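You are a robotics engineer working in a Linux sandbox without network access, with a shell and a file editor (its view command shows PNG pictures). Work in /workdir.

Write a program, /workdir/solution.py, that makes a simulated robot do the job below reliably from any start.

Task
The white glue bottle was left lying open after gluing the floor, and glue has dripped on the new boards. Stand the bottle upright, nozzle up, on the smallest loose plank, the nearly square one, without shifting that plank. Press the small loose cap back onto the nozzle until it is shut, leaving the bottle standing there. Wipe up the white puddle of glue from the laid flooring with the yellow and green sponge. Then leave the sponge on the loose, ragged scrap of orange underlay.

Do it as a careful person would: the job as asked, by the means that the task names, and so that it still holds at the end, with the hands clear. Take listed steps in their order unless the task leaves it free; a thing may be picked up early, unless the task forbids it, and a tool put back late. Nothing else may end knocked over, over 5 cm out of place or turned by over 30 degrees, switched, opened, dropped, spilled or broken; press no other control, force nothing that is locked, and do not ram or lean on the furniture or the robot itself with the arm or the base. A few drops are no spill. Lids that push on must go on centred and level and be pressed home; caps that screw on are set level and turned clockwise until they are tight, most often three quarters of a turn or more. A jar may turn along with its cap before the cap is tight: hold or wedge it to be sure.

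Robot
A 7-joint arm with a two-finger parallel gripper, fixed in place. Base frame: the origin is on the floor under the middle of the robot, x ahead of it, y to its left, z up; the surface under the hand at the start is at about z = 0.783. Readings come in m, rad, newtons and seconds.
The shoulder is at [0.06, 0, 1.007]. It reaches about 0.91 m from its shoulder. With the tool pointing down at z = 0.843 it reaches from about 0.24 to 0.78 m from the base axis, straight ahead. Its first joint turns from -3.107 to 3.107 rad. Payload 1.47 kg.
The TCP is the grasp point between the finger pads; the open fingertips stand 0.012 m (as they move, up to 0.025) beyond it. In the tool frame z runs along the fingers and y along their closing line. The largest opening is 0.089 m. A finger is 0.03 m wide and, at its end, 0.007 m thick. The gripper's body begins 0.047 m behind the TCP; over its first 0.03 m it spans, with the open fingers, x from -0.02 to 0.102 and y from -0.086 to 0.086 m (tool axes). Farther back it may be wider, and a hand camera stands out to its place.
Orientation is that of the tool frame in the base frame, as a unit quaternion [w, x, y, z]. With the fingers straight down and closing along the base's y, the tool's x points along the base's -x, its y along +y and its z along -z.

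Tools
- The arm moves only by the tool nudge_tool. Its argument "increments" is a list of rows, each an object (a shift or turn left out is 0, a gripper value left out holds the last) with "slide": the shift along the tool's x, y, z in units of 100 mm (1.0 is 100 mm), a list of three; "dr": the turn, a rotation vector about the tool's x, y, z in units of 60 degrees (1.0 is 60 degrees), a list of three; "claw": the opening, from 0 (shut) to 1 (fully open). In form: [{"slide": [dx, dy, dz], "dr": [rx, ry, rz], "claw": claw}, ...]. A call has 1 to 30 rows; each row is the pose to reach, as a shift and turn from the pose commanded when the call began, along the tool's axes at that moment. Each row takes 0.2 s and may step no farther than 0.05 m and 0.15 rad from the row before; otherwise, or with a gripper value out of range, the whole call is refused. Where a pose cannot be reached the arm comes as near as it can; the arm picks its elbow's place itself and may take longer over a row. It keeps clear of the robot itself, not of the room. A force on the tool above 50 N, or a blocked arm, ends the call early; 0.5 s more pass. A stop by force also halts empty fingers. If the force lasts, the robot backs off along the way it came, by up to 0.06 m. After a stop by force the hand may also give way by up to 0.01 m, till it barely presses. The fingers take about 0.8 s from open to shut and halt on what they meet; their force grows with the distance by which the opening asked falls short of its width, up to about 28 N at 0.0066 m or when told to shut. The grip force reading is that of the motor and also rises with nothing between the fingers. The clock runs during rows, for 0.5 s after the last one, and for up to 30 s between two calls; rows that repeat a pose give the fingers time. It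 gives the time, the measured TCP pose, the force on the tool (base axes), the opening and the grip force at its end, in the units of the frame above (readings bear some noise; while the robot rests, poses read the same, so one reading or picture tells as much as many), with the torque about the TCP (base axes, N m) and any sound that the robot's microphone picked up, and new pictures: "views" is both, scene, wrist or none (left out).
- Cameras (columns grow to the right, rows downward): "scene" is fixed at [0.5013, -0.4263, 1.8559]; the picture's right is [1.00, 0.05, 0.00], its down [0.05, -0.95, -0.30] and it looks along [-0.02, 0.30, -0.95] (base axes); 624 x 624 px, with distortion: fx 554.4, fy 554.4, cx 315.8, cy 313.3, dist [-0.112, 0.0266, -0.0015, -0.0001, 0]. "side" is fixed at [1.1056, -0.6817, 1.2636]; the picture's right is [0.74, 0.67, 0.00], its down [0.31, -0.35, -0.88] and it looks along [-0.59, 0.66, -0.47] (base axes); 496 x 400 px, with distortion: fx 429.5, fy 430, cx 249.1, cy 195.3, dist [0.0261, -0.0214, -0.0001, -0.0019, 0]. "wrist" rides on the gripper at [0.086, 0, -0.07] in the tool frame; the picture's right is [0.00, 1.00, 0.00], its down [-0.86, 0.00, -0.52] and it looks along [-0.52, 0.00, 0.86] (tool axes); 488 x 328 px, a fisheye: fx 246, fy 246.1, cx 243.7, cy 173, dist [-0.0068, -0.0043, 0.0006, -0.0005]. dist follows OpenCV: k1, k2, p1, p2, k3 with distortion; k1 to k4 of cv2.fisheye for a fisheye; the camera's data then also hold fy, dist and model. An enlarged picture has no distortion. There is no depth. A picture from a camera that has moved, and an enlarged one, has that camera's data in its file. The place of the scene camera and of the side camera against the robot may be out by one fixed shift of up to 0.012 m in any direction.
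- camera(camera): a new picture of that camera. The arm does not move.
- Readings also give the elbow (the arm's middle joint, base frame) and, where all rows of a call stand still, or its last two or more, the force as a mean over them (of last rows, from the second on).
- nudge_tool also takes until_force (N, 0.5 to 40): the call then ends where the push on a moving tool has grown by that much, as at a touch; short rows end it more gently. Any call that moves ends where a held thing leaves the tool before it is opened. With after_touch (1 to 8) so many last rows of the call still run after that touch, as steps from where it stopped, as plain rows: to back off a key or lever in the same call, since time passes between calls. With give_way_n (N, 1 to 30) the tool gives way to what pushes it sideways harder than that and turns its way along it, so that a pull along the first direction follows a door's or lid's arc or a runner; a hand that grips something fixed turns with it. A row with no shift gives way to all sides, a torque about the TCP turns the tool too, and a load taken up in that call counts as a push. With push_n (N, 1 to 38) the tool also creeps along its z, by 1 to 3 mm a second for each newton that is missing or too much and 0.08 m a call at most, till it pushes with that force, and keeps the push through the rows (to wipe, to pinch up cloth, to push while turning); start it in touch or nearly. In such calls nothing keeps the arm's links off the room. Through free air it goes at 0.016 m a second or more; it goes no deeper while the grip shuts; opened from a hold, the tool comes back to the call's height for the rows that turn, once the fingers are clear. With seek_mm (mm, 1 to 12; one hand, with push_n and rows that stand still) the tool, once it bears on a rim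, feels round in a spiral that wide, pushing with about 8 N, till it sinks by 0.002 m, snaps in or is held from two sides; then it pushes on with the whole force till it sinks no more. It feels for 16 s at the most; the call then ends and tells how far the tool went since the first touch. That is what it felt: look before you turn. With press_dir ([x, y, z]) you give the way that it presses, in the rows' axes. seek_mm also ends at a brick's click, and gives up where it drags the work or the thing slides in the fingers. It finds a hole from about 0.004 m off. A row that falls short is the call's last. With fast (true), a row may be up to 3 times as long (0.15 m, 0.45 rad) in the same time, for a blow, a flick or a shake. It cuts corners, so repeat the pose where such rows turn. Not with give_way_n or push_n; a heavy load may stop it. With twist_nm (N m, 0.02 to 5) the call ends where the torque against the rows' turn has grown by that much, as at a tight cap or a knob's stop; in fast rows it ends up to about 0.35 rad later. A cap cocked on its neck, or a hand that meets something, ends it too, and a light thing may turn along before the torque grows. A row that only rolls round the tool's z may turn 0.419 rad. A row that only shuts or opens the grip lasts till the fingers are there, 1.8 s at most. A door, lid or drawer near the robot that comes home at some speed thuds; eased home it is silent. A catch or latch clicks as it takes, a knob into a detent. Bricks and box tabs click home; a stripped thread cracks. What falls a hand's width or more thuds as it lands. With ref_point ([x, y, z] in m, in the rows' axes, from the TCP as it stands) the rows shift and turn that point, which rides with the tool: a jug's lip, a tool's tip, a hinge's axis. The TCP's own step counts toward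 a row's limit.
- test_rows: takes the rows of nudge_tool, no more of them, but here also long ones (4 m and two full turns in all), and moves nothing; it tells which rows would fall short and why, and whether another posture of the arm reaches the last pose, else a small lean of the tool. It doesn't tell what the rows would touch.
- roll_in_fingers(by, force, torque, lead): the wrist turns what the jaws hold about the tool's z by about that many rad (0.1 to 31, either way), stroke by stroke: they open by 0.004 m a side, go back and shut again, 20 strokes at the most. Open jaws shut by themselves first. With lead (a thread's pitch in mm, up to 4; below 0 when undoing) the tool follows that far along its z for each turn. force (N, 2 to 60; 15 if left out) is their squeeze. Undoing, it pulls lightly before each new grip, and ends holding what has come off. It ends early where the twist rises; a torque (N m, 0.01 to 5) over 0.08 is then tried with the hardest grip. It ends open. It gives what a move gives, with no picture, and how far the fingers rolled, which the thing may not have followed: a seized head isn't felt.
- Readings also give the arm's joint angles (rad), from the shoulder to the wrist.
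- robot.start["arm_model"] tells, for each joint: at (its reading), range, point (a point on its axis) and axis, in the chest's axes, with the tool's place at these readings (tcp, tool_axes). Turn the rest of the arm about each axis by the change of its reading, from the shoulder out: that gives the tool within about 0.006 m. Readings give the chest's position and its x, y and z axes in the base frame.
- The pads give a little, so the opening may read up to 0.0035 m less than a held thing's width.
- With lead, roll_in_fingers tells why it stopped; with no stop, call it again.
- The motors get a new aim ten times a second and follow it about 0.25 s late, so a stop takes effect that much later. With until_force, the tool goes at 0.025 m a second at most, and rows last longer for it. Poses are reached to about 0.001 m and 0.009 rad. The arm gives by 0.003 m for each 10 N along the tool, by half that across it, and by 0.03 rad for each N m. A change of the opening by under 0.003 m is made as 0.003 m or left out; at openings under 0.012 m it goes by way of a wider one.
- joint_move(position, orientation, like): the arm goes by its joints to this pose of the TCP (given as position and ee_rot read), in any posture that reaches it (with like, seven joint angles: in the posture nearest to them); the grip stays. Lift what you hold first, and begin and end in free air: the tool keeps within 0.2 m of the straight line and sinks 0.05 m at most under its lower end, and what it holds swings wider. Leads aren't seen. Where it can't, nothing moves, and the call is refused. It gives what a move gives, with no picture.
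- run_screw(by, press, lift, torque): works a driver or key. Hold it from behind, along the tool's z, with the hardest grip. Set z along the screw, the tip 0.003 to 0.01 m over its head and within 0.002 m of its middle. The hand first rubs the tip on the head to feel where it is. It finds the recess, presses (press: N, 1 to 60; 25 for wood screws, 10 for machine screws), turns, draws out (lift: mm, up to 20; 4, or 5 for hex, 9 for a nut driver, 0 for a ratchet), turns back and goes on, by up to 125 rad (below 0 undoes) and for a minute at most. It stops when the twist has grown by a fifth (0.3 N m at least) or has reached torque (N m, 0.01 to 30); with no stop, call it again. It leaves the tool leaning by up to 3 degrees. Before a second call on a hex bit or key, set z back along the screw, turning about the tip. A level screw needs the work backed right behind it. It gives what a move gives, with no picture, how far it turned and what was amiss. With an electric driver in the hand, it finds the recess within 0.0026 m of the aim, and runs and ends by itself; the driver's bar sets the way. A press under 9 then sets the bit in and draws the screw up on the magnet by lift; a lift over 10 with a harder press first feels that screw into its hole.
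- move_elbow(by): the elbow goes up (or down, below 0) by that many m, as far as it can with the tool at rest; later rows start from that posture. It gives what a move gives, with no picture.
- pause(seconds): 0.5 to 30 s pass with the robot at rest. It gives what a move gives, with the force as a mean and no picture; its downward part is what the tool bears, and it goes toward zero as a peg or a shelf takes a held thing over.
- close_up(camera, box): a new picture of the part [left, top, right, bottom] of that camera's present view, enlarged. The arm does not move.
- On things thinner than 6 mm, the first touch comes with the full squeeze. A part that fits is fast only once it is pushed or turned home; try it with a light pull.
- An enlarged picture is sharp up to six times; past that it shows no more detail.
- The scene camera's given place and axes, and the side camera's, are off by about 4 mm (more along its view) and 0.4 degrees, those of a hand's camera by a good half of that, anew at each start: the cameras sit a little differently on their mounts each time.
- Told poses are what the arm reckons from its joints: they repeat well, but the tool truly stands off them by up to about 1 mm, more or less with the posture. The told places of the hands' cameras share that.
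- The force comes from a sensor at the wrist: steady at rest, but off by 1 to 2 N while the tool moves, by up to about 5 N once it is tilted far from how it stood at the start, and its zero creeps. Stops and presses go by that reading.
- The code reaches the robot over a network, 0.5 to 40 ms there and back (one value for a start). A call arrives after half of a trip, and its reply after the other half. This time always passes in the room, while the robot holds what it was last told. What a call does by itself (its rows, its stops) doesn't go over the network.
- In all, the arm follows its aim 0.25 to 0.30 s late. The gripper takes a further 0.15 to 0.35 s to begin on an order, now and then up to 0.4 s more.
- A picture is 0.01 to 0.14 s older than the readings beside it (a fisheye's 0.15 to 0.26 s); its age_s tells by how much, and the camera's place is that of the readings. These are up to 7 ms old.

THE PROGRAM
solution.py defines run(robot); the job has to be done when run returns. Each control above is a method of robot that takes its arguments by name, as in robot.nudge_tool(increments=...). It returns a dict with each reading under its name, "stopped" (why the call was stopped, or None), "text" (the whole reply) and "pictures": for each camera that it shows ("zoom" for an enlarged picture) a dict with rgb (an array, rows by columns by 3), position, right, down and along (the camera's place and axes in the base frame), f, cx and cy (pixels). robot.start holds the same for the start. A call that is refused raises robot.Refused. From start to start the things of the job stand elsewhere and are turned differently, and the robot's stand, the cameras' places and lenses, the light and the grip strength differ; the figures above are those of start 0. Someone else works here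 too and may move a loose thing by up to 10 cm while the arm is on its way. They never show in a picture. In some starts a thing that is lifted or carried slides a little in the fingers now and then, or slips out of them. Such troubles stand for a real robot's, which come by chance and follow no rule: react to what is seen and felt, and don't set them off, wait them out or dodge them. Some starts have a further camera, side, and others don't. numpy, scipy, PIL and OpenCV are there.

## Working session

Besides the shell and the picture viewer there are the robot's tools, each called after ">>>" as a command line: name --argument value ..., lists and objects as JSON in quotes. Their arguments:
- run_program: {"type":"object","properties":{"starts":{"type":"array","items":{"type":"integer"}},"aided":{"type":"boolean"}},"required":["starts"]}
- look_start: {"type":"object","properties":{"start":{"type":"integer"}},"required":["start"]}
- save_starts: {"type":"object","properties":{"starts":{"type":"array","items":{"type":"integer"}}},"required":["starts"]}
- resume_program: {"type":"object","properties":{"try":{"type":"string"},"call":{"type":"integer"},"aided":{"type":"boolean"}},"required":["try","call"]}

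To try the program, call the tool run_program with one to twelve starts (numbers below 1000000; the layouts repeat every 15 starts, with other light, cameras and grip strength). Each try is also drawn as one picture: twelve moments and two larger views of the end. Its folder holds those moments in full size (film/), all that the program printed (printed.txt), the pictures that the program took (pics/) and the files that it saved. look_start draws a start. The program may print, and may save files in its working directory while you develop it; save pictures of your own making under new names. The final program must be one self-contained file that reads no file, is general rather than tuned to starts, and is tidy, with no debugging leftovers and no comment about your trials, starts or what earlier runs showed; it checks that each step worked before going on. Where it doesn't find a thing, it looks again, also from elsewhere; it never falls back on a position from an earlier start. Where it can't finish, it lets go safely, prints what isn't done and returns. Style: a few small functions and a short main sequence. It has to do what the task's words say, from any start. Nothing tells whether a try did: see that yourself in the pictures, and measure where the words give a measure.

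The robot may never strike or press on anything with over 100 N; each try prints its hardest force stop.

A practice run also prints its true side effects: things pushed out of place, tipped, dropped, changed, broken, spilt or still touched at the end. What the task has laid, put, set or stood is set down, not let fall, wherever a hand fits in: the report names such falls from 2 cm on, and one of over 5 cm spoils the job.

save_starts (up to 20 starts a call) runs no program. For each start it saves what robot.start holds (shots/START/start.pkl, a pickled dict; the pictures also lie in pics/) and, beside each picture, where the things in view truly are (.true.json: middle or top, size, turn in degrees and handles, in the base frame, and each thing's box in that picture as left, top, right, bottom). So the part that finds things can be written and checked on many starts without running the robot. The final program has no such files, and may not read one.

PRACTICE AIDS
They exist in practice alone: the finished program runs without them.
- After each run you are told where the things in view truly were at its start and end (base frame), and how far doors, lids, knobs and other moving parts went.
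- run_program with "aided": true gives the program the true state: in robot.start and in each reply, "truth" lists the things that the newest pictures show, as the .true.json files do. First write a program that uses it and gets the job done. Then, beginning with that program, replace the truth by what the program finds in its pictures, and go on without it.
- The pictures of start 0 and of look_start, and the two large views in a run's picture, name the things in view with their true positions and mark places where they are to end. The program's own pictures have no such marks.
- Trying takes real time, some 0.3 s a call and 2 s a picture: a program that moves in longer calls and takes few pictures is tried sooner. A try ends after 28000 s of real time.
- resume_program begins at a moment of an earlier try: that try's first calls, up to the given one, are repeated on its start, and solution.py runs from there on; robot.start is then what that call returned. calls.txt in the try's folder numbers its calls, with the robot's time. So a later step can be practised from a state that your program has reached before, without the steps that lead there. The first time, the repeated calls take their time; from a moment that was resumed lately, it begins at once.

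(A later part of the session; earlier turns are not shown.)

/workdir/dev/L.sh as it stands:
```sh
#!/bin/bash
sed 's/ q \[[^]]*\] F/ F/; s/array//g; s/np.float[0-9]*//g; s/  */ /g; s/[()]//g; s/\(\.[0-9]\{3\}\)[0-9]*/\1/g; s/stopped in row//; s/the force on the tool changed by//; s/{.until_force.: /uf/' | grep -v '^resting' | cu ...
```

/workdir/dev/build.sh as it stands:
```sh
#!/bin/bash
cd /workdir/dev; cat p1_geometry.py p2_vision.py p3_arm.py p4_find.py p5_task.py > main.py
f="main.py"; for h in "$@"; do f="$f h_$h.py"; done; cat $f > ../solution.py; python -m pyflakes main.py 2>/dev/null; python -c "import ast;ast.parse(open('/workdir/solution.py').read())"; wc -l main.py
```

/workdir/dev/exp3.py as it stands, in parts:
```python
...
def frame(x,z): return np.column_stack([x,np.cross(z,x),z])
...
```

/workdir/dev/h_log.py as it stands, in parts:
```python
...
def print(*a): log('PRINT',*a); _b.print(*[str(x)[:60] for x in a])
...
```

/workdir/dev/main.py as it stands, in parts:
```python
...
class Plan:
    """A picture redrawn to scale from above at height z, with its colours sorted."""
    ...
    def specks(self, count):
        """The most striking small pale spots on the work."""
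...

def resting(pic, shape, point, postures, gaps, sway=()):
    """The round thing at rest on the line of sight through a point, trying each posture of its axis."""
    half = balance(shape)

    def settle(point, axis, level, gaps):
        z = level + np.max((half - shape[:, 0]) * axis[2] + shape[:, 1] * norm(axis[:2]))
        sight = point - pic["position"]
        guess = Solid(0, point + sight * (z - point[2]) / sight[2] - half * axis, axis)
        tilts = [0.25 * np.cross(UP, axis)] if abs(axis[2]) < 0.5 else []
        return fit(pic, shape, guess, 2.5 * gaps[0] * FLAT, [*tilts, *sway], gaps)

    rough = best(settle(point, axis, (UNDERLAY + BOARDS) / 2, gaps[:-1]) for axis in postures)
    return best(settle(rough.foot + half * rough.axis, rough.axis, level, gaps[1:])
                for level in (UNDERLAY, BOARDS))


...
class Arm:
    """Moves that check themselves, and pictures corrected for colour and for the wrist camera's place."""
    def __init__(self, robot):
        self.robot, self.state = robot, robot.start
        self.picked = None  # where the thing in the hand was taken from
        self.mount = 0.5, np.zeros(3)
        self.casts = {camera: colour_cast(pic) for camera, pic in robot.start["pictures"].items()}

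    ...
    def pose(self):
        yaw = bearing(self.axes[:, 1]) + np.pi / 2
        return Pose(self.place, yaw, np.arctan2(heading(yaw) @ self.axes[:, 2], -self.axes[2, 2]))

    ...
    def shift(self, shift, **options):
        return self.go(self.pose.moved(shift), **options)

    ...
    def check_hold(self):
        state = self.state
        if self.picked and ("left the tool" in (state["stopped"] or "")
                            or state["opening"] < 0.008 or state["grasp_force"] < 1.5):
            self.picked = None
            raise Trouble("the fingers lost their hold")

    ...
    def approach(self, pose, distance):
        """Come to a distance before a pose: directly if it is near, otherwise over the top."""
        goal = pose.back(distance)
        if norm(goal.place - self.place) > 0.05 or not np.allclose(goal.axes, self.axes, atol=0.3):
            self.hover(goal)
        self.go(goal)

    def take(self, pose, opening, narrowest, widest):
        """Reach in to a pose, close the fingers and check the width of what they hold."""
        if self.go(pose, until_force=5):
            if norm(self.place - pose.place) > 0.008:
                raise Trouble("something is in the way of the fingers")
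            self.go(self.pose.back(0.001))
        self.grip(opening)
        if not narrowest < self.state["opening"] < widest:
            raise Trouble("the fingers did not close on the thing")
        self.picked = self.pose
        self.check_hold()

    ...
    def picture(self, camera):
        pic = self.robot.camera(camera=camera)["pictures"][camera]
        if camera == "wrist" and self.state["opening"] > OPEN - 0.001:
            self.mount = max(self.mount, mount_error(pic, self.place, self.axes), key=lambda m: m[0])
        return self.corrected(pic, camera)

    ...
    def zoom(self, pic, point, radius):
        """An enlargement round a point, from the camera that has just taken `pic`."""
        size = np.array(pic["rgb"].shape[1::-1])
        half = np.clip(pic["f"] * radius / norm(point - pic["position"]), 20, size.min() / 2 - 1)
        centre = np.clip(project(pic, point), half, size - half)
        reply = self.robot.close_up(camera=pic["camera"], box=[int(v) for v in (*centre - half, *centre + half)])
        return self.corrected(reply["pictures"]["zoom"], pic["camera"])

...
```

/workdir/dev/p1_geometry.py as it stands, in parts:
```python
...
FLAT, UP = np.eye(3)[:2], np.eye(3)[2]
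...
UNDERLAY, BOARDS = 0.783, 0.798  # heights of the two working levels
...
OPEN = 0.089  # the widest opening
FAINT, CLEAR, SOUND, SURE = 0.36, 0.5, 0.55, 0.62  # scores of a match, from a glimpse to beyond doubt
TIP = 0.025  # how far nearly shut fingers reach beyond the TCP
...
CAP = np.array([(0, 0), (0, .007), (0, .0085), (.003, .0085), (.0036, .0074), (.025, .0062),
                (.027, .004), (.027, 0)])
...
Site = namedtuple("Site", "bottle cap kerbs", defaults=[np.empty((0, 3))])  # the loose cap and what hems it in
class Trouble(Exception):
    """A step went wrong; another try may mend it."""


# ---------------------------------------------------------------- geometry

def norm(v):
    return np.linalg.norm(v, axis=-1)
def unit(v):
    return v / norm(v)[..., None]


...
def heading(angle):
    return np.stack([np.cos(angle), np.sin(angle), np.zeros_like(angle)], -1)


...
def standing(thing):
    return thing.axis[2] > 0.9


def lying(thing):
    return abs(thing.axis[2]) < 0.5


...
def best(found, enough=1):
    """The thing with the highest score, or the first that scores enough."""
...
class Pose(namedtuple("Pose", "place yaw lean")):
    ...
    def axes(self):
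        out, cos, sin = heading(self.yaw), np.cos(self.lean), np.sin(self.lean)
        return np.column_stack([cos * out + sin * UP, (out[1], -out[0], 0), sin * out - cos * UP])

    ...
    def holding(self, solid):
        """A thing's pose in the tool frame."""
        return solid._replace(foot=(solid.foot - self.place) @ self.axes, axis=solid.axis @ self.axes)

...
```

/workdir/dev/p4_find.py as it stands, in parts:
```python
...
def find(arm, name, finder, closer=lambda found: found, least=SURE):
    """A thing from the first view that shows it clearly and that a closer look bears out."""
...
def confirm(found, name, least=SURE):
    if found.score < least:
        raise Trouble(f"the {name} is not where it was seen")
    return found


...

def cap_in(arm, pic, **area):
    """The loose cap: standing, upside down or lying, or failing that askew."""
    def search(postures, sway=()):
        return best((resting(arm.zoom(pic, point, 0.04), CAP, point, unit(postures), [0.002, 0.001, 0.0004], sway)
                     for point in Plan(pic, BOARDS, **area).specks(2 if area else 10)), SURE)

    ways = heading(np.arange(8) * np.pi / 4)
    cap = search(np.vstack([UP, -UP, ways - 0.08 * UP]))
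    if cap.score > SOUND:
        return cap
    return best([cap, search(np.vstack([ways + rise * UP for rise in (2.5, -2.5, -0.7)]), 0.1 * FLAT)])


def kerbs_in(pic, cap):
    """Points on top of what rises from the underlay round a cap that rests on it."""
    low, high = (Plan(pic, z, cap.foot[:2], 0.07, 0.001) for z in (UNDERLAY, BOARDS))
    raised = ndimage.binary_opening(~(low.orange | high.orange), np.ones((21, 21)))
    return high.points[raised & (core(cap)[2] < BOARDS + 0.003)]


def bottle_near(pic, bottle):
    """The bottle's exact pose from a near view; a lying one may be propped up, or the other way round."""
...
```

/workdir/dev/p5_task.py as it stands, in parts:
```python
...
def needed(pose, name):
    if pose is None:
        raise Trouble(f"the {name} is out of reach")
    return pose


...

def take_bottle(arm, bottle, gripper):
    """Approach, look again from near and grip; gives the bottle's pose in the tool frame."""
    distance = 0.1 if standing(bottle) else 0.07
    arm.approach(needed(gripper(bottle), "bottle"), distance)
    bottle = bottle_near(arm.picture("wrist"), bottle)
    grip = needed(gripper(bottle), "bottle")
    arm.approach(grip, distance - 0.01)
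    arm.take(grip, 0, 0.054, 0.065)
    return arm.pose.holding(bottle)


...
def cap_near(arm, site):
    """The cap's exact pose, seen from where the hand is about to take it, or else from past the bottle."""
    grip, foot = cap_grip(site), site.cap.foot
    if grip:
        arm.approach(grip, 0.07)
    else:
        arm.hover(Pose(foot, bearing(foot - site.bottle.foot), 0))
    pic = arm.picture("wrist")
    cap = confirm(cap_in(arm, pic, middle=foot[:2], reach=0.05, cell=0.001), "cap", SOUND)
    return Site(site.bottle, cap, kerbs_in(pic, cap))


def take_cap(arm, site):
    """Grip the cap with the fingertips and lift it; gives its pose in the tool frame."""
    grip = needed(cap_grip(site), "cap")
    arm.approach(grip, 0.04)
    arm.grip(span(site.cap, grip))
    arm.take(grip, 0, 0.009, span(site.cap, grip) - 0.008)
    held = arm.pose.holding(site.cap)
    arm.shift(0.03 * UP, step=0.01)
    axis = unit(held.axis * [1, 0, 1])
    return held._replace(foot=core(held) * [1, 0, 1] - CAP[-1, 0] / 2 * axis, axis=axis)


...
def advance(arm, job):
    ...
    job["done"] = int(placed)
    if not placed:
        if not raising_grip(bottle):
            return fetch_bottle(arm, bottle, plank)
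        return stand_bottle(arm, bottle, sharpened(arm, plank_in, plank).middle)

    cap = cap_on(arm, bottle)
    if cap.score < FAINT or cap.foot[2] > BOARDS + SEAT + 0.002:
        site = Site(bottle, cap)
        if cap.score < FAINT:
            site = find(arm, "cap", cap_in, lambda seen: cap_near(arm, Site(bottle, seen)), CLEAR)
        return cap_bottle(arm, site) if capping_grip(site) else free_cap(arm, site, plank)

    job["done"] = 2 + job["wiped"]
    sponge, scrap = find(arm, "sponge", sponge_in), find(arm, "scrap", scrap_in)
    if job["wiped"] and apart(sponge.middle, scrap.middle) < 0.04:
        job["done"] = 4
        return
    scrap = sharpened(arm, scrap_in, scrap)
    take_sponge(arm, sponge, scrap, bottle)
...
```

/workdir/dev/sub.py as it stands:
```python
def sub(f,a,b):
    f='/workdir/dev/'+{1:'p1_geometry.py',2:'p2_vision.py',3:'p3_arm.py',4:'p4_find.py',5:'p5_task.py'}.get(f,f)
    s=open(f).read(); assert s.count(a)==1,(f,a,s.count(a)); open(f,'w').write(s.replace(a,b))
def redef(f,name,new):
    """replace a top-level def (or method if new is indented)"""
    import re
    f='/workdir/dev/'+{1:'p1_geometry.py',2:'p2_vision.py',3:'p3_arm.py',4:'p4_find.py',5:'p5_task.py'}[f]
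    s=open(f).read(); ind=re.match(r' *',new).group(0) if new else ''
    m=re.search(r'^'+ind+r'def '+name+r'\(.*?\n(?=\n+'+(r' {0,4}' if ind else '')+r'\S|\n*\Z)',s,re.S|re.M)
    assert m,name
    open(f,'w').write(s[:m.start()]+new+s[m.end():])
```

>>> run_program --starts '[175,181,184,185,186,187,188,189,190,191]' --aided true

```text
start 175: the program ran to its end; ended at 3375 s after 1264 calls; force stops 0; side effects: glue bottle/cap tipped; sponge was laid on the spill, not wiped over it; picture: runs/025_start175/film.png
truly, at the start (base frame, m): floor glue bottle middle [0.7, 0.128, 0.813], turned -73.0 degrees; short plank middle [0.328, 0.087, 0.79], turned 0.0 degrees; sponge middle [0.251, -0.057, 0.814]; underlay scrap middle [0.621, -0.416, 0.799], turned 175.0 degrees; nozzle cap middle [0.53, -0.05, 0.796], turned -90.0 degrees
truly, at the end (base frame, m): floor glue bottle middle [0.332, 0.089, 0.917], turned 32.0 degrees; short plank middle [0.328, 0.088, 0.79], turned 0.0 degrees; sponge middle [0.251, -0.057, 0.814]; underlay scrap middle [0.621, -0.416, 0.799], turned 175.0 degrees; nozzle cap middle [0.574, 0.141, 0.79], turned 8.0 degrees
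Looking again: the fingers lost their hold
DROPPED cap
Looking again: the fingers lost their hold
Looking again: the fingers did not close on the thing
Looking again: the fingers did not close on the thing
Looking again: the fingers did not close on the thing
Looking again: the fingers did not close on the thing
Looking again: the fingers did not close on the thing
Looking again: the fingers did not close on the thing
Not done: shutting the cap; wiping up the glue; leaving the sponge on

start 181: the program ran to its end; ended at 429 s after 266 calls; force stops 0; side effects: sponge was laid on the spill, not wiped over it; picture: runs/025_start181/film.png
truly, at the start (base frame, m): floor glue bottle middle [0.75, 0.178, 0.813], turned -73.0 degrees; short plank middle [0.378, 0.137, 0.79], turned 0.0 degrees; sponge middle [0.383, -0.022, 0.814]; underlay scrap middle [0.605, -0.461, 0.799], turned 61.0 degrees
truly, at the end (base frame, m): floor glue bottle middle [0.378, 0.144, 0.917], turned -152.0 degrees; short plank middle [0.378, 0.137, 0.79], turned 0.0 degrees; sponge middle [0.383, -0.022, 0.814]; underlay scrap middle [0.605, -0.461, 0.799], turned 61.0 degrees
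DROPPED cap
Looking again: the fingers lost their hold
CAPPED

start 184: the program ran to its end; ended at 210 s after 154 calls; force stops 0; side effects: sponge was laid on the spill, not wiped over it; picture: runs/025_start184/film.png
truly, at the start (base frame, m): floor glue bottle middle [0.75, 0.178, 0.813], turned -73.0 degrees; short plank middle [0.378, 0.137, 0.79], turned 0.0 degrees; sponge middle [0.332, -0.01, 0.814]; underlay scrap middle [0.704, -0.385, 0.799], turned -25.0 degrees; nozzle cap middle [0.58, 0.0, 0.796], turned -90.0 degrees
truly, at the end (base frame, m): floor glue bottle middle [0.384, 0.138, 0.917], turned -153.0 degrees; short plank middle [0.378, 0.137, 0.79], turned 0.0 degrees; sponge middle [0.332, -0.01, 0.814]; underlay scrap middle [0.704, -0.385, 0.799], turned -25.0 degrees
DROPPED cap
Looking again: the fingers lost their hold
CAPPED

start 185: the program ran to its end; ended at 832 s after 534 calls; force stops 0; side effects: glue bottle/cap tipped; glue bottle/cap is still touched; sponge was laid on the spill, not wiped over it; picture: runs/025_start185/film.png
truly, at the start (base frame, m): floor glue bottle middle [0.7, 0.278, 0.813], turned -73.0 degrees; short plank middle [0.328, 0.237, 0.79], turned 0.0 degrees; sponge middle [0.274, 0.077, 0.814]; underlay scrap middle [0.641, -0.357, 0.799], turned -130.0 degrees; nozzle cap middle [0.53, 0.1, 0.796], turned -90.0 degrees
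truly, at the end (base frame, m): floor glue bottle middle [0.332, 0.241, 0.917], turned -135.0 degrees; short plank middle [0.328, 0.238, 0.79], turned 0.0 degrees; sponge middle [0.274, 0.077, 0.814]; underlay scrap middle [0.641, -0.357, 0.799], turned -130.0 degrees
DROPPED cap
Looking again: the fingers lost their hold
Looking again: the fingers did not close on the thing
Looking again: the fingers did not close on the thing
Looking again: the fingers did not close on the thing
Looking again: the fingers did not close on the thing
Looking again: the fingers did not close on the thing
Looking again: the fingers did not close on the thing
Looking again: the fingers did not close on the thing
Not done: shutting the cap; wiping up the glue; leaving the sponge on

start 186: the program ran to its end; ended at 959 s after 539 calls; force stops 0; side effects: glue bottle/cap tipped; sponge was laid on the spill, not wiped over it; picture: runs/025_start186/film.png
truly, at the start (base frame, m): floor glue bottle middle [0.75, 0.328, 0.813], turned -73.0 degrees; short plank middle [0.378, 0.287, 0.79], turned 0.0 degrees; sponge middle [0.314, 0.132, 0.814]; underlay scrap middle [0.768, -0.265, 0.799], turned -32.0 degrees; nozzle cap middle [0.58, 0.15, 0.796], turned -90.0 degrees
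truly, at the end (base frame, m): floor glue bottle middle [0.38, 0.287, 0.917], turned -115.0 degrees; short plank middle [0.378, 0.287, 0.79], turned 0.0 degrees; sponge middle [0.314, 0.131, 0.814]; underlay scrap middle [0.768, -0.265, 0.799], turned -32.0 degrees; nozzle cap middle [0.304, 0.216, 0.79], turned -109.0 degrees
Looking again: the bottle is out of reach
DROPPED cap
Looking again: the fingers lost their hold
Looking again: the fingers did not close on the thing
Looking again: the fingers did not close on the thing
Looking again: the fingers did not close on the thing
Looking again: the fingers did not close on the thing
Looking again: the fingers did not close on the thing
Not done: shutting the cap; wiping up the glue; leaving the sponge on

start 187: the program ran to its end; ended at 477 s after 294 calls; force stops 0; side effects: sponge was laid on the spill, not wiped over it; picture: runs/025_start187/film.png
truly, at the start (base frame, m): floor glue bottle middle [0.8, 0.128, 0.813], turned -73.0 degrees; short plank middle [0.428, 0.087, 0.79], turned 0.0 degrees; sponge middle [0.478, -0.145, 0.814]; underlay scrap middle [0.707, -0.456, 0.799], turned -3.0 degrees
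truly, at the end (base frame, m): floor glue bottle middle [0.538, 0.183, 0.813], turned -100.0 degrees; short plank middle [0.427, 0.087, 0.79], turned 0.0 degrees; sponge middle [0.478, -0.145, 0.814]; underlay scrap middle [0.707, -0.456, 0.799], turned -3.0 degrees; nozzle cap middle [0.63, -0.05, 0.796], turned -90.0 degrees; full plank middle [0.755, 0.342, 0.82], turned -82.0 degrees; full plank middle [0.751, 0.333, 0.805], turned -83.0 degrees; full plank middle [0.747, 0.324, 0.79], turned -84.0 degrees
Looking again: something is in the way of the fingers
Looking again: something is in the way of the fingers
Looking again: something is in the way of the fingers
Looking again: something is in the way of the fingers
Looking again: something is in the way of the fingers
Looking again: something is in the way of the fingers
Looking again: something is in the way of the fingers
Looking again: something is in the way of the fingers
Not done: standing the bottle on the plank; shutting the cap; wiping u

start 188: the program ran to its end; ended at 391 s after 251 calls; force stops 0; side effects: sponge was laid on the spill, not wiped over it; picture: runs/025_start188/film.png
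truly, at the start (base frame, m): floor glue bottle middle [0.75, 0.078, 0.813], turned -73.0 degrees; short plank middle [0.378, 0.037, 0.79], turned 0.0 degrees; sponge middle [0.434, -0.093, 0.814]; underlay scrap middle [0.701, -0.502, 0.799], turned 69.0 degrees; full plank middle [0.705, 0.292, 0.82], turned -82.0 degrees; full plank middle [0.701, 0.283, 0.805], turned -83.0 degrees; full plank middle [0.697, 0.274, 0.79], turned -84.0 degrees
truly, at the end (base frame, m): floor glue bottle middle [0.381, 0.041, 0.917], turned 21.0 degrees; short plank middle [0.378, 0.037, 0.79], turned 0.0 degrees; sponge middle [0.434, -0.093, 0.814]; underlay scrap middle [0.701, -0.502, 0.799], turned 69.0 degrees; nozzle cap middle [0.381, 0.041, 1.028], turned 125.0 degrees
DROPPED cap
Looking again: the fingers lost their hold
CAPPED

start 189: the program ran to its end; ended at 364 s after 212 calls; force stops 0; side effects: sponge was laid on the spill, not wiped over it; picture: runs/025_start189/film.png
truly, at the start (base frame, m): floor glue bottle middle [0.75, 0.428, 0.813], turned -73.0 degrees; short plank middle [0.378, 0.387, 0.79], turned 0.0 degrees; sponge middle [0.361, 0.233, 0.814]; underlay scrap middle [0.772, -0.169, 0.799], turned -161.0 degrees; nozzle cap middle [0.58, 0.25, 0.796], turned -90.0 degrees
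truly, at the end (base frame, m): floor glue bottle middle [0.38, 0.389, 0.917], turned -125.0 degrees; short plank middle [0.378, 0.387, 0.79], turned 0.0 degrees; sponge middle [0.361, 0.233, 0.814]; underlay scrap middle [0.772, -0.169, 0.799], turned -161.0 degrees
DROPPED cap
Looking again: the fingers lost their hold
CAPPED

start 190: the program ran to its end; ended at 442 s after 318 calls; force stops 0; side effects: sponge was laid on the spill, not wiped over it; picture: runs/025_start190/film.png
truly, at the start (base frame, m): floor glue bottle middle [0.7, 0.128, 0.813], turned -73.0 degrees; short plank middle [0.328, 0.087, 0.79], turned 0.0 degrees; sponge middle [0.251, -0.057, 0.814]; underlay scrap middle [0.621, -0.417, 0.799], turned 175.0 degrees; nozzle cap middle [0.53, -0.05, 0.796], turned -90.0 degrees
truly, at the end (base frame, m): floor glue bottle middle [0.329, 0.089, 0.917], turned -159.0 degrees; short plank middle [0.328, 0.087, 0.79], turned 0.0 degrees; sponge middle [0.251, -0.057, 0.814]; underlay scrap middle [0.621, -0.417, 0.799], turned 175.0 degrees
DROPPED cap
Looking again: the fingers lost their hold
CAPPED

start 191: the program ran to its end; ended at 2317 s after 916 calls; force stops 0; side effects: glue bottle/cap tipped; glue bottle/cap is still touched; sponge was laid on the spill, not wiped over it; picture: runs/025_start191/film.png
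truly, at the start (base frame, m): floor glue bottle middle [0.7, 0.078, 0.813], turned -73.0 degrees; short plank middle [0.328, 0.037, 0.79], turned 0.0 degrees; sponge middle [0.337, -0.115, 0.814]; underlay scrap middle [0.57, -0.579, 0.799], turned -101.0 degrees; nozzle cap middle [0.53, -0.1, 0.796], turned -90.0 degrees; full plank middle [0.655, 0.292, 0.82], turned -82.0 degrees; full plank middle [0.651, 0.283, 0.805], turned -83.0 degrees; full plank middle [0.647, 0.274, 0.79], turned -84.0 degrees
truly, at the end (base frame, m): floor glue bottle middle [0.332, 0.035, 0.917], turned 23.0 degrees; short plank middle [0.328, 0.037, 0.79], turned 0.0 degrees; sponge middle [0.291, -0.093, 0.814]; underlay scrap middle [0.57, -0.579, 0.799], turned -101.0 degrees
DROPPED cap
Looking again: the fingers lost their hold
Looking again: the fingers did not close on the thing
Looking again: the fingers did not close on the thing
Looking again: the fingers did not close on the thing
Looking again: the fingers did not close on the thing
Looking again: the fingers did not close on the thing
Looking again: the fingers did not close on the thing
Looking again: the fingers did not close on the thing
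Not done: shutting the cap; wiping up the glue; leaving the sponge on
```

```bash
cd /workdir/dev; for r in 185 186 191 175; do echo == $r; grep -v resting ../runs/025_start$r/log.txt | grep -B9 -m1 "did not close" | ./L.sh 190; done
```

```text
== 185
 170 joint 258.5 [0.372, 0.146, 1.130] F [-0.2, 0.1, 0.1] 0.088 0.1 
 171 nudge 259.8 [0.371, 0.147, 1.129] F [-0.1, -0.3, -0.3] 0.088 0.1 
 172 nudge 262.0 [0.371, 0.146, 0.894] F [-0.2, 0.0, -0.5] 0.088 0.0 
cap_in [526s] 0.59, [0.372, 0.176, 0.805], [-0.010, -0.699, -0.714] err [225.9 196.3 48.6] tilt 95
cap_grip [526s] Poseplace=[0.371, 0.169, 0.828], yaw=-1.585, lean=-0.3 
 178 nudge 278.4 [0.372, 0.157, 0.866] F [-0.2, -0.1, -0.2] 0.088 0.1 
 179 nudge 280.4 [0.372, 0.157, 0.866] F [-0.1, -0.2, -0.1] 0.026 0.1 
 180 nudge 282.5 [0.371, 0.169, 0.828] F [-0.3, -0.3, -0.4] 0.026 0.1 uf5} 
 181 nudge 283.9 [0.371, 0.169, 0.828] F [0.1, -0.2, -0.3] 0.0 16.8 
PRINT Looking again: the fingers did not close on the thing
== 186
 254 joint 401.9 [0.433, 0.199, 1.130] F [0.0, 0.6, -0.3] 0.088 0.1 
 255 nudge 403.3 [0.434, 0.199, 1.129] F [0.0, 0.8, -0.1] 0.088 0.1 
 256 nudge 405.4 [0.434, 0.199, 0.895] F [-0.1, 0.7, 0.4] 0.088 0.1 
cap_in [769s] 0.58, [0.421, 0.226, 0.805], [ 0.007, -0.679, -0.733] err [117.9 1.8 5.6] tilt 95
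cap_grip [769s] Poseplace=[0.421, 0.219, 0.828], yaw=-1.559, lean=-0.3 
 260 nudge 413.2 [0.421, 0.208, 0.866] F [0.4, 0.9, -0.1] 0.088 0.1 
 261 nudge 415.0 [0.421, 0.208, 0.866] F [0.0, 0.8, -0.2] 0.026 0.1 
 262 nudge 417.2 [0.422, 0.22, 0.828] F [0.2, 0.8, 0.0] 0.026 0.0 uf5} 
 263 nudge 418.5 [0.422, 0.22, 0.828] F [-0.1, 0.7, 0.0] 0.0 20.4 
PRINT Looking again: the fingers did not close on the thing
== 191
 360 joint 812.0 [0.368, -0.060, 1.129] F [0.6, 0.3, 0.7] 0.088 0.0 
 361 nudge 813.4 [0.369, -0.061, 1.130] F [1.3, 0.6, 0.2] 0.088 0.0 
 362 nudge 815.8 [0.367, -0.061, 0.882] F [1.3, 0.8, -0.2] 0.088 0.0 
cap_in [1555s] 0.56, [ 0.383, -0.043, 0.822 ], [ 0.001, -0.634, -0.772] err [ 78.3 -82.7 -269.5] tilt 1
cap_grip [1555s] Poseplace=[ 0.384 , -0.059 , 0.832], yaw=-1.482, lean=-0.3 
 368 nudge 832.5 [0.385, -0.070, 0.870] F [1.4, 0.5, 0.3] 0.088 0.1 
 369 nudge 834.3 [0.385, -0.070, 0.870] F [1.7, 0.8, 0.1] 0.028 0.1 
 370 nudge 836.5 [0.384, -0.059, 0.833] F [1.3, 0.8, 0.5] 0.028 0.1 uf5} 
 371 nudge 837.6 [0.384, -0.059, 0.833] F [1.4, 0.5, 0.2] 0.0 20.9 
PRINT Looking again: the fingers did not close on the thing
== 175
 338 joint 621.6 [0.373, -0.002, 1.13] F [0.2, -0.2, 0.1] 0.088 0.1 
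 339 nudge 622.9 [0.372, -0.001, 1.129] F [0.1, 0.2, 0.0] 0.088 0.0 
 340 nudge 625.1 [0.372, -0.000, 0.894] F [0.2, 0.1, 0.1] 0.088 0.1 
cap_in [1187s] 0.61, [0.371, 0.028, 0.805], [ 0.005, -0.699, -0.714] err [-202.1 -122. 5.6] tilt 95
cap_grip [1187s] Poseplace=[0.371, 0.021, 0.828], yaw=-1.563, lean=-0.3 
 344 nudge 633.5 [0.372, 0.009, 0.866] F [0.2, 0.0, 0.1] 0.088 0.1 
 345 nudge 635.2 [0.372, 0.009, 0.866] F [0.2, 0.1, 0.0] 0.026 0.2 
 346 nudge 637.3 [0.372, 0.021, 0.828] F [0.0, 0.0, 0.2] 0.026 0.0 uf5} 
 347 nudge 638.7 [0.372, 0.021, 0.828] F [0.0, 0.1, 0.1] 0.0 22.2 
PRINT Looking again: the fingers did not close on the thing
```

```bash
cd /workdir/dev; grep -v resting ../runs/025_start187/log.txt | grep -B42 -m1 "in the way" | ./L.sh 170; echo; grep -v resting ../runs/025_start186/log.txt | grep -B12 -m1 "out of reach" | ./L.sh 170
```

```text
 53 joint 93.3 [0.562, 0.114, 1.129] F [-0.2, -0.2, 0.1] 0.088 0.1 
 54 nudge 94.5 [0.561, 0.114, 1.130] F [0.0, 0.0, -0.1] 0.088 0.1 
 55 nudge 97.0 [0.678, 0.140, 0.885] F [-0.4, 0.1, 0.3] 0.088 0.0 
bottle_near [203s] 0.65, [0.580, 0.040, 0.814], [0.690, 0.723, 0.003] err [-0.5 -1.3 1.9] tilt 90
 57 nudge 103.4 [0.674, 0.139, 0.871] F [-0.2, -0.1, 0.2] 0.088 0.0 
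 58 nudge 106.3 [0.665, 0.131, 0.812] F [-0.2, -0.2, 0.2] 0.088 0.1 uf5} 
 59 nudge 108.6 [0.665, 0.131, 0.812] F [-0.6, -0.1, 0.5] 0.060 20.0 
 60 nudge 110.0 [0.666, 0.131, 0.847] F [-0.2, -0.1, -5.0] 0.060 21.1 
 61 nudge 116.0 [0.579, 0.044, 0.979] F [-1.9, 1.5, 11.5] 0.043 19.8 
bottle_in_hand [213s] 0.43, [ 0.117, -0.001, 0.045 ], [-0.977, 0.005, -0.209] err [-1.3 6.5 72.2] tilt 0
 63 nudge 116.9 [0.580, 0.043, 0.979] F [-4.5, -0.4, 26.2] 0.043 19.2 
 65 nudge 119.7 [0.436, 0.070, 0.964] F [1.1, 3.5, 8.3] 0.043 20.1 
bottle_in_hand [217s] 0.43, [ 0.117, -0.001, 0.045 ], [-0.977, 0.005, -0.209] err [-51.6 22.3 68.4] tilt 41
 67 nudge 121.4 [0.435, 0.068, 0.959] F [-0.1, 1.6, 0.4] 0.040 20.1 
 68 nudge 123.2 [0.435, 0.068, 0.943] F [0.1, 0.6, -1.9] 0.038 15.8 uf4}  6:  
 69 nudge 124.8 [0.435, 0.068, 0.944] F [-0.4, 0.8, 0.7] 0.088 0.2 
 70 nudge 126.1 [0.464, -0.025, 0.964] F [-0.5, 0.8, 0.8] 0.088 0.1 
 71 nudge 127.9 [0.464, -0.026, 1.130] F [-0.4, 1.0, 0.7] 0.088 0.1 
 72 nudge 131.6 [0.464, -0.025, 1.129] F [-0.2, -0.3, 0.0] 0.088 0.1 
 73 joint 133.8 [0.116, -0.325, 1.130] F [-0.2, -0.1, 0.0] 0.088 0.1 
 74 nudge 134.5 [0.116, -0.324, 1.129] F [0.1, -0.2, -0.1] 0.088 0.0 
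plank_in [228s] 0.87, [0.429, 0.089, 0.798 ], 0.0 err [2.5 2.5 8. ] tilt 0
plank_in [235s] 0.87, [0.429, 0.089, 0.798 ], 0.0 err [2.5 2.5 8. ] tilt 0
bottle_in [237s] 0.68, [0.658, 0.166, 0.813], [-0.985, 0.169, 0. ] err [3.5 4. 0.5] tilt 90
 78 nudge 140.3 [0.116, -0.325, 1.130] F [-0.1, -0.5, -0.2] 0.088 0.0 
 79 nudge 141.0 [0.116, -0.325, 1.129] F [-0.2, 0.0, 0.0] 0.088 0.1 
 80 joint 144.5 [0.560, 0.183, 1.129] F [-0.2, -0.3, -0.3] 0.088 0.1 
 81 nudge 146.2 [0.559, 0.184, 1.130] F [-0.2, -0.4, -0.4] 0.088 0.0 
bottle_near [257s] 0.68, [0.657, 0.163, 0.813 ], [-0.984, 0.173, -0.000] err [ 2.4 0.7 -0. ] tilt 90
 83 nudge 151.3 [0.559, 0.183, 1.129] F [0.0, -0.3, -0.2] 0.088 0.1 
 84 nudge 152.2 [0.560, 0.183, 1.131] F [-0.4, -0.2, 0.1] 0.088 0.0 
 85 joint 153.7 [0.429, 0.089, 1.129] F [0.0, -0.3, 0.0] 0.088 0.1 
 86 nudge 154.6 [0.429, 0.090, 1.128] F [-0.2, -0.5, -0.4] 0.088 0.0 
plank_in [263s] 0.87, [0.432, 0.088, 0.798], -0.029 err [5. 1. 8.] tilt 0
 88 nudge 156.1 [0.429, 0.09, 1.131] F [-0.4, -0.3, -0.2] 0.088 0.0 
 89 nudge 157.2 [0.430, 0.09, 1.13] F [-0.3, -0.3, -0.2] 0.088 0.1 
 90 joint 158.7 [0.509, 0.189, 1.130] F [-0.1, 0.0, 0.0] 0.088 0.1 
 91 nudge 160.3 [0.509, 0.189, 1.13] F [-0.2, -0.5, -0.3] 0.088 0.0 
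 92 nudge 162.6 [0.510, 0.189, 0.875] F [-0.2, -0.4, -0.5] 0.088 0.1 
bottle_near [280s] 0.69, [0.659, 0.162, 0.814 ], [-0.985, 0.169, 0.002] err [ 3.9 -0.3 1.3] tilt 90
 94 nudge 167.1 [0.515, 0.187, 0.868] F [-0.1, -0.4, -0.3] 0.088 0.1 
 95 nudge 169.2 [0.525, 0.186, 0.844] F [-0.3, -0.3, 0.5] 0.088 0.4 uf5}  2:  
PRINT Looking again: something is in the way of the fingers

bottle_near [189s] 0.58, [0.535 , 0.350, 0.821], [ 0.870, -0.492, -0.001 ] err [-0.5 0.4 8.4] tilt 90
 53 nudge 92.1 [0.559, 0.269, 1.129] F [-0.2, 0.2, 0.3] 0.088 0.0 
 54 nudge 93.5 [0.559, 0.269, 1.131] F [-0.4, 0.0, 0.4] 0.088 0.1 
 55 joint 95.0 [0.375, 0.296, 1.130] F [0.0, 0.1, 0.5] 0.088 0.1 
 56 nudge 96.0 [0.375, 0.295, 1.129] F [-0.3, 0.0, 0.4] 0.088 0.0 
plank_in [195s] 0.95, [0.38 , 0.290, 0.798 ], 0.0 err [2. 3.5 8. ] tilt 0
 58 nudge 97.7 [0.375, 0.295, 1.129] F [-0.2, 0.0, 0.1] 0.088 0.0 
 59 nudge 98.7 [0.375, 0.296, 1.130] F [0.1, 0.4, 0.3] 0.088 0.0 
 60 joint 101.9 [0.539, 0.226, 1.129] F [-0.3, -0.1, 0.2] 0.088 0.0 
 61 nudge 103.0 [0.537, 0.226, 1.130] F [-0.2, -0.2, 0.3] 0.088 0.0 
 62 nudge 105.6 [0.656, 0.280, 0.887] F [0.1, 0.1, 0.3] 0.088 0.1 
bottle_near [214s] 0.67, [0.538 , 0.350, 0.818], [ 0.866, -0.498, -0.011] err [2.2 0.4 4.3] tilt 90
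PRINT Looking again: the bottle is out of reach
```

```bash
cd /workdir/dev; python - <<'EOF'
from sub import *
s=open('p4_find.py').read(); a=s.index('def cap_in('); b=s.index('def kerbs_in(')
s=s[:a]+'''def cap_in(arm, pic, askew=False, **area):
    """The loose cap: standing, upside down or lying, or else, if asked for, askew."""
    ways = heading(np.arange(8) * np.pi / 4)
    postures = unit(np.vstack([ways + 2.5 * UP, ways - 2.5 * UP] if askew else [UP, -UP, ways - 0.08 * UP]))
    return best((resting(arm.zoom(pic, point, 0.04), CAP, point, postures, [0.002, 0.001, 0.0004],
                         0.1 * FLAT if askew else [])
                 for point in Plan(pic, BOARDS, **area).specks(2 if area else 10)), SURE)


'''+s[b:]
open('p4_find.py','w').write(s)
sub(2,'gaps, sway=()):','gaps, sway=()):')
sub(1,'FAINT, CLEAR, SOUND, SURE = 0.36, 0.5, 0.55, 0.62  # scores of a match, from a glimpse to beyond doubt','FAINT, CLEAR, SURE = 0.36, 0.5, 0.62  # scores from which a thing is glimpsed, seen, and beyond doubt')
sub(5,'''    cap = confirm(cap_in(arm, pic, middle=foot[:2], reach=0.05, cell=0.001), "cap", SOUND)
''','''    askew = 0.5 < abs(site.cap.axis[2]) < 1
    cap = confirm(cap_in(arm, pic, askew, middle=foot[:2], reach=0.05, cell=0.001), "cap", 0.55)
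''')
sub(5,'''def take_cap(arm, site):''','''def find_cap(arm, bottle):
    """The loose cap and its surroundings; odd postures are tried last."""
    def closer(cap):
        return cap_near(arm, Site(bottle, cap))

    with suppress(Trouble):
        return find(arm, "cap", cap_in, closer, CLEAR)
    return find(arm, "cap", partial(cap_in, askew=True), closer, CLEAR)


def take_cap(arm, site):''')
sub(5,'''        site = Site(bottle, cap)
        if cap.score < FAINT:
            site = find(arm, "cap", cap_in, lambda seen: cap_near(arm, Site(bottle, seen)), CLEAR)
''','''        site = Site(bottle, cap) if cap.score > FAINT else find_cap(arm, bottle)
''')
# hold check
sub(3,'''        self.picked = None  # where the thing in the hand was taken from
''','''        self.picked, self.width = None, 0  # where the thing in the hand was taken from, and its width
''')
sub(3,'''                            or state["opening"] < 0.008 or state["grasp_force"] < 1.5):''','''                            or abs(state["opening"] - self.width) > 0.008 or state["grasp_force"] < 1.5):''')
sub(3,'''        self.picked = self.pose
''','''        self.picked, self.width = self.pose, self.state["opening"]
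''')
sub(3,'raise Trouble("something is in the way of the fingers")','raise Blocked("something is in the way of the fingers")')
sub(1,'''    """A step went wrong; another try may mend it."""
''','''    """A step went wrong; another try may mend it."""


class Blocked(Trouble):
    """A finger has come down on something beside the thing to be gripped."""
''')
redef(5,'take_bottle','''def roll_clear(arm, pic):
    """Draw the lying bottle, between the open fingers, sideways to where the underlay is barest."""
    way = max(arm.axes[:, 1], -arm.axes[:, 1],
              key=lambda way: Plan(pic, BOARDS, (arm.place + 0.075 * way)[:2], 0.04).orange.mean())
    arm.shift(0.002 * UP)
    arm.shift(0.042 * way, step=0.002, until_force=12)


def take_bottle(arm, bottle, gripper):
    """Approach, look again from near and grip; gives the bottle's pose in the tool frame."""
    distance = 0.1 if standing(bottle) else 0.07
    arm.approach(needed(gripper(bottle), "bottle"), distance)
    pic = arm.picture("wrist")
    bottle = bottle_near(pic, bottle)
    grip = needed(gripper(bottle), "bottle")
    arm.approach(grip, distance - 0.01)
    try:
        arm.take(grip, 0, 0.054, 0.065)
    except Blocked:
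        if lying(bottle):
            roll_clear(arm, pic)
        raise
    return arm.pose.holding(bottle)
''')
EOF
cat > h_x.py <<'EOF'

def _ch(self):
    state = self.state
    if self.picked and ("left the tool" in (state["stopped"] or "") or state["opening"] < 0.008 or state["grasp_force"] < 1.5):
        self.picked = None
        raise Trouble("the fingers lost their hold")
Arm.check_hold=_ch
def cap_on(*a):
    _b.print('STOOD'); raise Trouble('x')
ROUNDS=6
_adv=advance
def advance(arm,job):
    try: _adv(arm,job)
    except Trouble as t:
        if str(t)!='x': raise
        job['done']=4
EOF
./build.sh log x; head -3 ../runs/022_start156/log.txt; grep -A3 DROPPED ../runs/022_start156/log.txt | ./L.sh 150
```

```text
1081 main.py
DROP planned at row 38.156811007327356
  1 nudge 1.6 [0.3977, 0.3558, 1.1301] q [0.8, 0.1, 0.0, 1.5, -0.0, 1.6, -2.3] F [-0.4, 0.0, -0.2] 0.0888 0.0   
  2 nudge 2.4 [0.3978, 0.3558, 1.13] q [0.8, 0.1, 0.0, 1.5, -0.0, 1.6, -2.3] F [-0.3, 0.1, 0.0] 0.0888 0.0   
DROPPED bottle [0.451, 0.318, 0.971]
PRINT Looking again: the fingers lost their hold
 67 nudge 122.5 [0.451, 0.318, 0.971] F [0.5, 0.4, -2.0] 0.088 0.1 
 68 nudge 123.8 [0.397, 0.397, 1.002] F [0.8, 0.7, -1.7] 0.088 0.1 
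```

>>> run_program --starts '[187]' --aided true

```text
start 187: the program ran to its end; ended at 148 s after 89 calls; force stops 0; side effects: sponge was laid on the spill, not wiped over it; picture: runs/026_start187/film.png
truly, at the start (base frame, m): floor glue bottle middle [0.8, 0.128, 0.813], turned -73.0 degrees; short plank middle [0.428, 0.087, 0.79], turned 0.0 degrees; sponge middle [0.478, -0.145, 0.814]; underlay scrap middle [0.707, -0.456, 0.799], turned -3.0 degrees
truly, at the end (base frame, m): floor glue bottle middle [0.433, 0.086, 0.917], turned 28.0 degrees; short plank middle [0.428, 0.088, 0.79], turned 0.0 degrees; sponge middle [0.478, -0.145, 0.814]; underlay scrap middle [0.707, -0.456, 0.799], turned -3.0 degrees; nozzle cap middle [0.63, -0.05, 0.796], turned -90.0 degrees
STOOD
The job is done.
real 125s
```

```bash
cd /workdir/dev; cat > h_res.py <<'EOF'

def prepare(r):
    r.start={**r.pause(seconds=.5),'pictures':{c:r.camera(camera=c)['pictures'][c] for c in ('scene','wrist')}}
EOF
./build.sh log x res; sed -n '70,78p' ../runs/025_start187/calls.txt | cut -c1-100; grep -n "" ../runs/022_start156/calls.txt | sed -n '66,74p' | cut -c1-100
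```

```text
1081 main.py
70 126.1 s nudge_tool
71 127.9 s nudge_tool
72 131.6 s nudge_tool
73 133.8 s joint_move
74 134.5 s nudge_tool
75 134.5 s camera
76 135.6 s camera
77 139.0 s close_up
78 140.3 s nudge_tool
66:66 121.1 s pause
67:67 122.5 s nudge_tool
68:68 123.8 s nudge_tool
69:69 125.4 s nudge_tool
70:70 126.2 s nudge_tool
71:71 129.8 s nudge_tool
72:72 132.0 s joint_move
73:73 132.8 s nudge_tool
74:74 132.8 s camera
```

>>> resume_program --try "025_start187" --call 74 --aided true

```text
start 187: the program ran to its end; ended at 265 s after 86 calls; force stops 0; side effects: sponge was laid on the spill, not wiped over it; picture: runs/027_start187/film.png
truly, at the start (base frame, m): floor glue bottle middle [0.8, 0.128, 0.813], turned -73.0 degrees; short plank middle [0.428, 0.087, 0.79], turned 0.0 degrees; sponge middle [0.478, -0.145, 0.814]; underlay scrap middle [0.707, -0.456, 0.799], turned -3.0 degrees
truly, at the end (base frame, m): floor glue bottle middle [0.431, 0.082, 0.917], turned -99.0 degrees; short plank middle [0.426, 0.083, 0.79], turned -3.0 degrees; sponge middle [0.478, -0.145, 0.814]; underlay scrap middle [0.707, -0.456, 0.799], turned -3.0 degrees; nozzle cap middle [0.63, -0.05, 0.796], turned -90.0 degrees
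Looking again: something is in the way of the fingers
STOOD
The job is done.
real 173s
```

>>> resume_program --try "022_start156" --call 72 --aided true

```text
start 156: the program ran to its end; ended at 421 s after 201 calls; force stops 0; side effects: sponge was laid on the spill, not wiped over it; picture: runs/028_start156/film.png
truly, at the start (base frame, m): floor glue bottle middle [0.75, 0.328, 0.813], turned -73.0 degrees; short plank middle [0.378, 0.287, 0.79], turned 0.0 degrees; sponge middle [0.314, 0.132, 0.814]; underlay scrap middle [0.768, -0.265, 0.799], turned -32.0 degrees; nozzle cap middle [0.58, 0.15, 0.796], turned -90.0 degrees; full plank middle [0.705, 0.542, 0.82], turned -82.0 degrees; full plank middle [0.701, 0.533, 0.805], turned -83.0 degrees; full plank middle [0.697, 0.524, 0.79], turned -84.0 degrees
truly, at the end (base frame, m): floor glue bottle middle [0.399, 0.367, 0.813], turned -73.0 degrees; short plank middle [0.38, 0.269, 0.79], turned 1.0 degrees; sponge middle [0.314, 0.132, 0.814]; underlay scrap middle [0.768, -0.265, 0.799], turned -32.0 degrees; nozzle cap middle [0.58, 0.15, 0.796], turned -90.0 degrees; full plank middle [0.701, 0.536, 0.805], turned -83.0 degrees; full plank middle [0.703, 0.555, 0.82], turned -84.0 degrees; full plank middle [0.697, 0.527, 0.79], turned -84.0 degrees
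Looking again: something is in the way of the fingers
Looking again: the plank is nowhere to be seen
Looking again: something is in the way of the fingers
Looking again: something is in the way of the fingers
Looking again: the plank is nowhere to be seen
Looking again: the plank is nowhere to be seen
Not done: standing the bottle on the plank; shutting the cap; wiping u
real 239s
```

```bash
cd /workdir/dev; grep -v resting ../runs/028_start156/log.txt | grep -E "plank_in|bottle_|PRINT|uf|until" | ./L.sh 150 | head -50; ls ../runs/028_start156/film
```

```text
plank_in [54s] 0.85, [0.372, 0.283 , 0.798 ], 0.0 err [-4.5 4. 8. ] tilt 0
plank_in [58s] 0.84, [0.372, 0.283 , 0.798 ], 0.0 err [-4.5 4. 8. ] tilt 0
bottle_in [60s] 0.67, [0.505, 0.396, 0.813], [-0.997 , -0.077, 0. ] err [-4.4 3.5 0.5] tilt 90
bottle_near [68s] 0.64, [0.510, 0.390, 0.794], [-0.987, -0.060, 0.144] err [ 2.2 -0.9 -1.7] tilt 90
plank_in [72s] 0.74, [0.378, 0.283 , 0.798 ], 0.0 err [1.5 4. 8. ] tilt 0
bottle_near [80s] 0.68, [0.510, 0.394, 0.814], [-0.996, -0.079, 0. ] err [0.9 0.8 1.1] tilt 90
 25 nudge 170.3 [0.374, 0.383, 0.844] F [1.0, -0.2, -0.3] 0.088 0.1 uf5}  2:  
 27 nudge 175.8 [0.377, 0.341, 0.846] F [0.1, 1.9, 0.4] 0.088 0.0 uf12} 
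PRINT Looking again: something is in the way of the fingers
plank_in [92s] 0.62, [0.375, 0.278, 0.798 ], 0.0 err [-3.5 5.5 8. ] tilt 0
plank_in [96s] 0.61, [0.375, 0.278, 0.798 ], 0.0 err [-3.5 5.5 8. ] tilt 0
plank_in [99s] 0.58, [0.382, 0.278, 0.798 ], 0.0 err [3.4 5.2 8. ] tilt 0
plank_in [103s] 0.5, [0.386 , 0.273, 0.798 ], 0.008 err [7. 0.4 8. ] tilt 0
plank_in [107s] 0.5, [0.8 , 0.139, 0.798], 0.0 err [ 421. -134. 8.] tilt 0
plank_in [111s] 0.53, [0.800, 0.137, 0.798 ], -0.026 err [ 421.3 -135.2 8. ] tilt 0
plank_in [115s] 0.54, [0.382 , 0.279, 0.798 ], -0.019 err [3. 6.7 8. ] tilt 0
PRINT Looking again: the plank is nowhere to be seen
plank_in [119s] 0.62, [0.375, 0.279, 0.798], 0.0 err [-4. 6. 8.] tilt 0
plank_in [123s] 0.62, [0.375, 0.278, 0.798 ], 0.0 err [-3.5 5.5 8. ] tilt 0
bottle_in [126s] 0.67, [0.505, 0.397, 0.813], [-0.976, -0.214, 0. ] err [-5.6 3. 0.5] tilt 90
bottle_near [133s] 0.66, [0.512, 0.393, 0.814], [-0.976, -0.214, -0.007] err [ 1.3 -1.1 0.3] tilt 90
plank_in [137s] 0.56, [0.382, 0.279, 0.798 ], -0.017 err [3.4 6.7 8. ] tilt 0
bottle_near [145s] 0.67, [0.514, 0.395 , 0.814], [-0.976, -0.216, 0.010] err [3.3 0.2 2.5] tilt 90
 92 nudge 270.0 [0.386, 0.366, 0.832] F [0.5, 0.4, -0.6] 0.088 0.1 uf5}  3:  
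 94 nudge 275.7 [0.378, 0.403, 0.834] F [1.5, -8.5, 2.8] 0.088 0.1 uf12} 
PRINT Looking again: something is in the way of the fingers
plank_in [155s] 0.81, [0.375, 0.278, 0.798], 0.0 err [-4. 5. 8.] tilt 0
plank_in [159s] 0.82, [0.375, 0.278, 0.798 ], 0.0 err [-3.5 5.5 8. ] tilt 0
bottle_in [161s] 0.63, [0.506, 0.404, 0.813], [-0.996, -0.088, 0. ] err [-3.8 3.9 0.5] tilt 90
bottle_near [168s] 0.61, [0.511, 0.401, 0.813], [-0.995, -0.095, -0.000] err [0.7 0.1 0.7] tilt 90
plank_in [172s] 0.78, [0.381, 0.277 , 0.798 ], 0.0 err [2.5 4. 8. ] tilt 0
bottle_near [180s] 0.69, [0.515, 0.402 , 0.814], [-0.995, -0.095, 0.013] err [5.2 0.7 2.9] tilt 90
 122 nudge 319.5 [0.385, 0.390, 0.832] F [0.1, 0.4, -1.1] 0.088 0.2 uf5}  3:  
 124 nudge 325.1 [0.389, 0.347, 0.834] F [-0.2, 2.5, 0.2] 0.088 0.3 uf12} 
PRINT Looking again: something is in the way of the fingers
plank_in [190s] 0.57, [0.909, 0.361, 0.798 ], 0.523 err [529.3 92.3 8. ] tilt 0
plank_in [194s] 0.56, [0.909, 0.360, 0.798 ], 0.531 err [529.6 91.9 8. ] tilt 0
plank_in [198s] 0.5, [0.383 , 0.268, 0.798 ], 0.087 err [ 3. -0.2 8. ] tilt 0
plank_in [202s] 0.49, [0.385, 0.269, 0.798 ], 0.034 err [5.6 0.2 8. ] tilt 0
plank_in [205s] 0.5, [0.803 , 0.142, 0.798 ], 0.0 err [ 423. -126.4 8. ] tilt 0
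plank_in [209s] 0.52, [0.800, 0.14 , 0.798 ], -0.072 err [ 420.2 -129. 8. ] tilt 0
plank_in [212s] 0.53, [0.795, 0.143, 0.798 ], -0.059 err [ 415.3 -125.3 8. ] tilt 0
PRINT Looking again: the plank is nowhere to be seen
plank_in [216s] 0.56, [0.909 , 0.358, 0.798 ], 0.428 err [529. 89.3 8. ] tilt 0
plank_in [220s] 0.55, [0.904, 0.357, 0.798 ], 0.546 err [524.3 88.1 8. ] tilt 0
plank_in [224s] 0.5, [0.384, 0.268, 0.798 ], 0.087 err [ 4.2 -0.4 8. ] tilt 0
plank_in [228s] 0.49, [0.388, 0.267, 0.798 ], 0.043 err [ 8.4 -1.6 8. ] tilt 0
plank_in [231s] 0.51, [0.800, 0.135, 0.798 ], 0.007 err [ 420.5 -133.2 8. ] tilt 0
plank_in [234s] 0.52, [0.801, 0.137, 0.798 ], -0.067 err [ 421.2 -131.7 8. ] tilt 0
plank_in [238s] 0.53, [0.796, 0.145 , 0.798 ], -0.058 err [ 416.4 -124. 8. ] tilt 0
00_0s.png
01_25s.png
02_64s.png
03_91s.png
04_133s.png
05_136s.png
06_187s.png
07_229s.png
08_285s.png
09_334s.png
10_389s.png
11_421s.png
```

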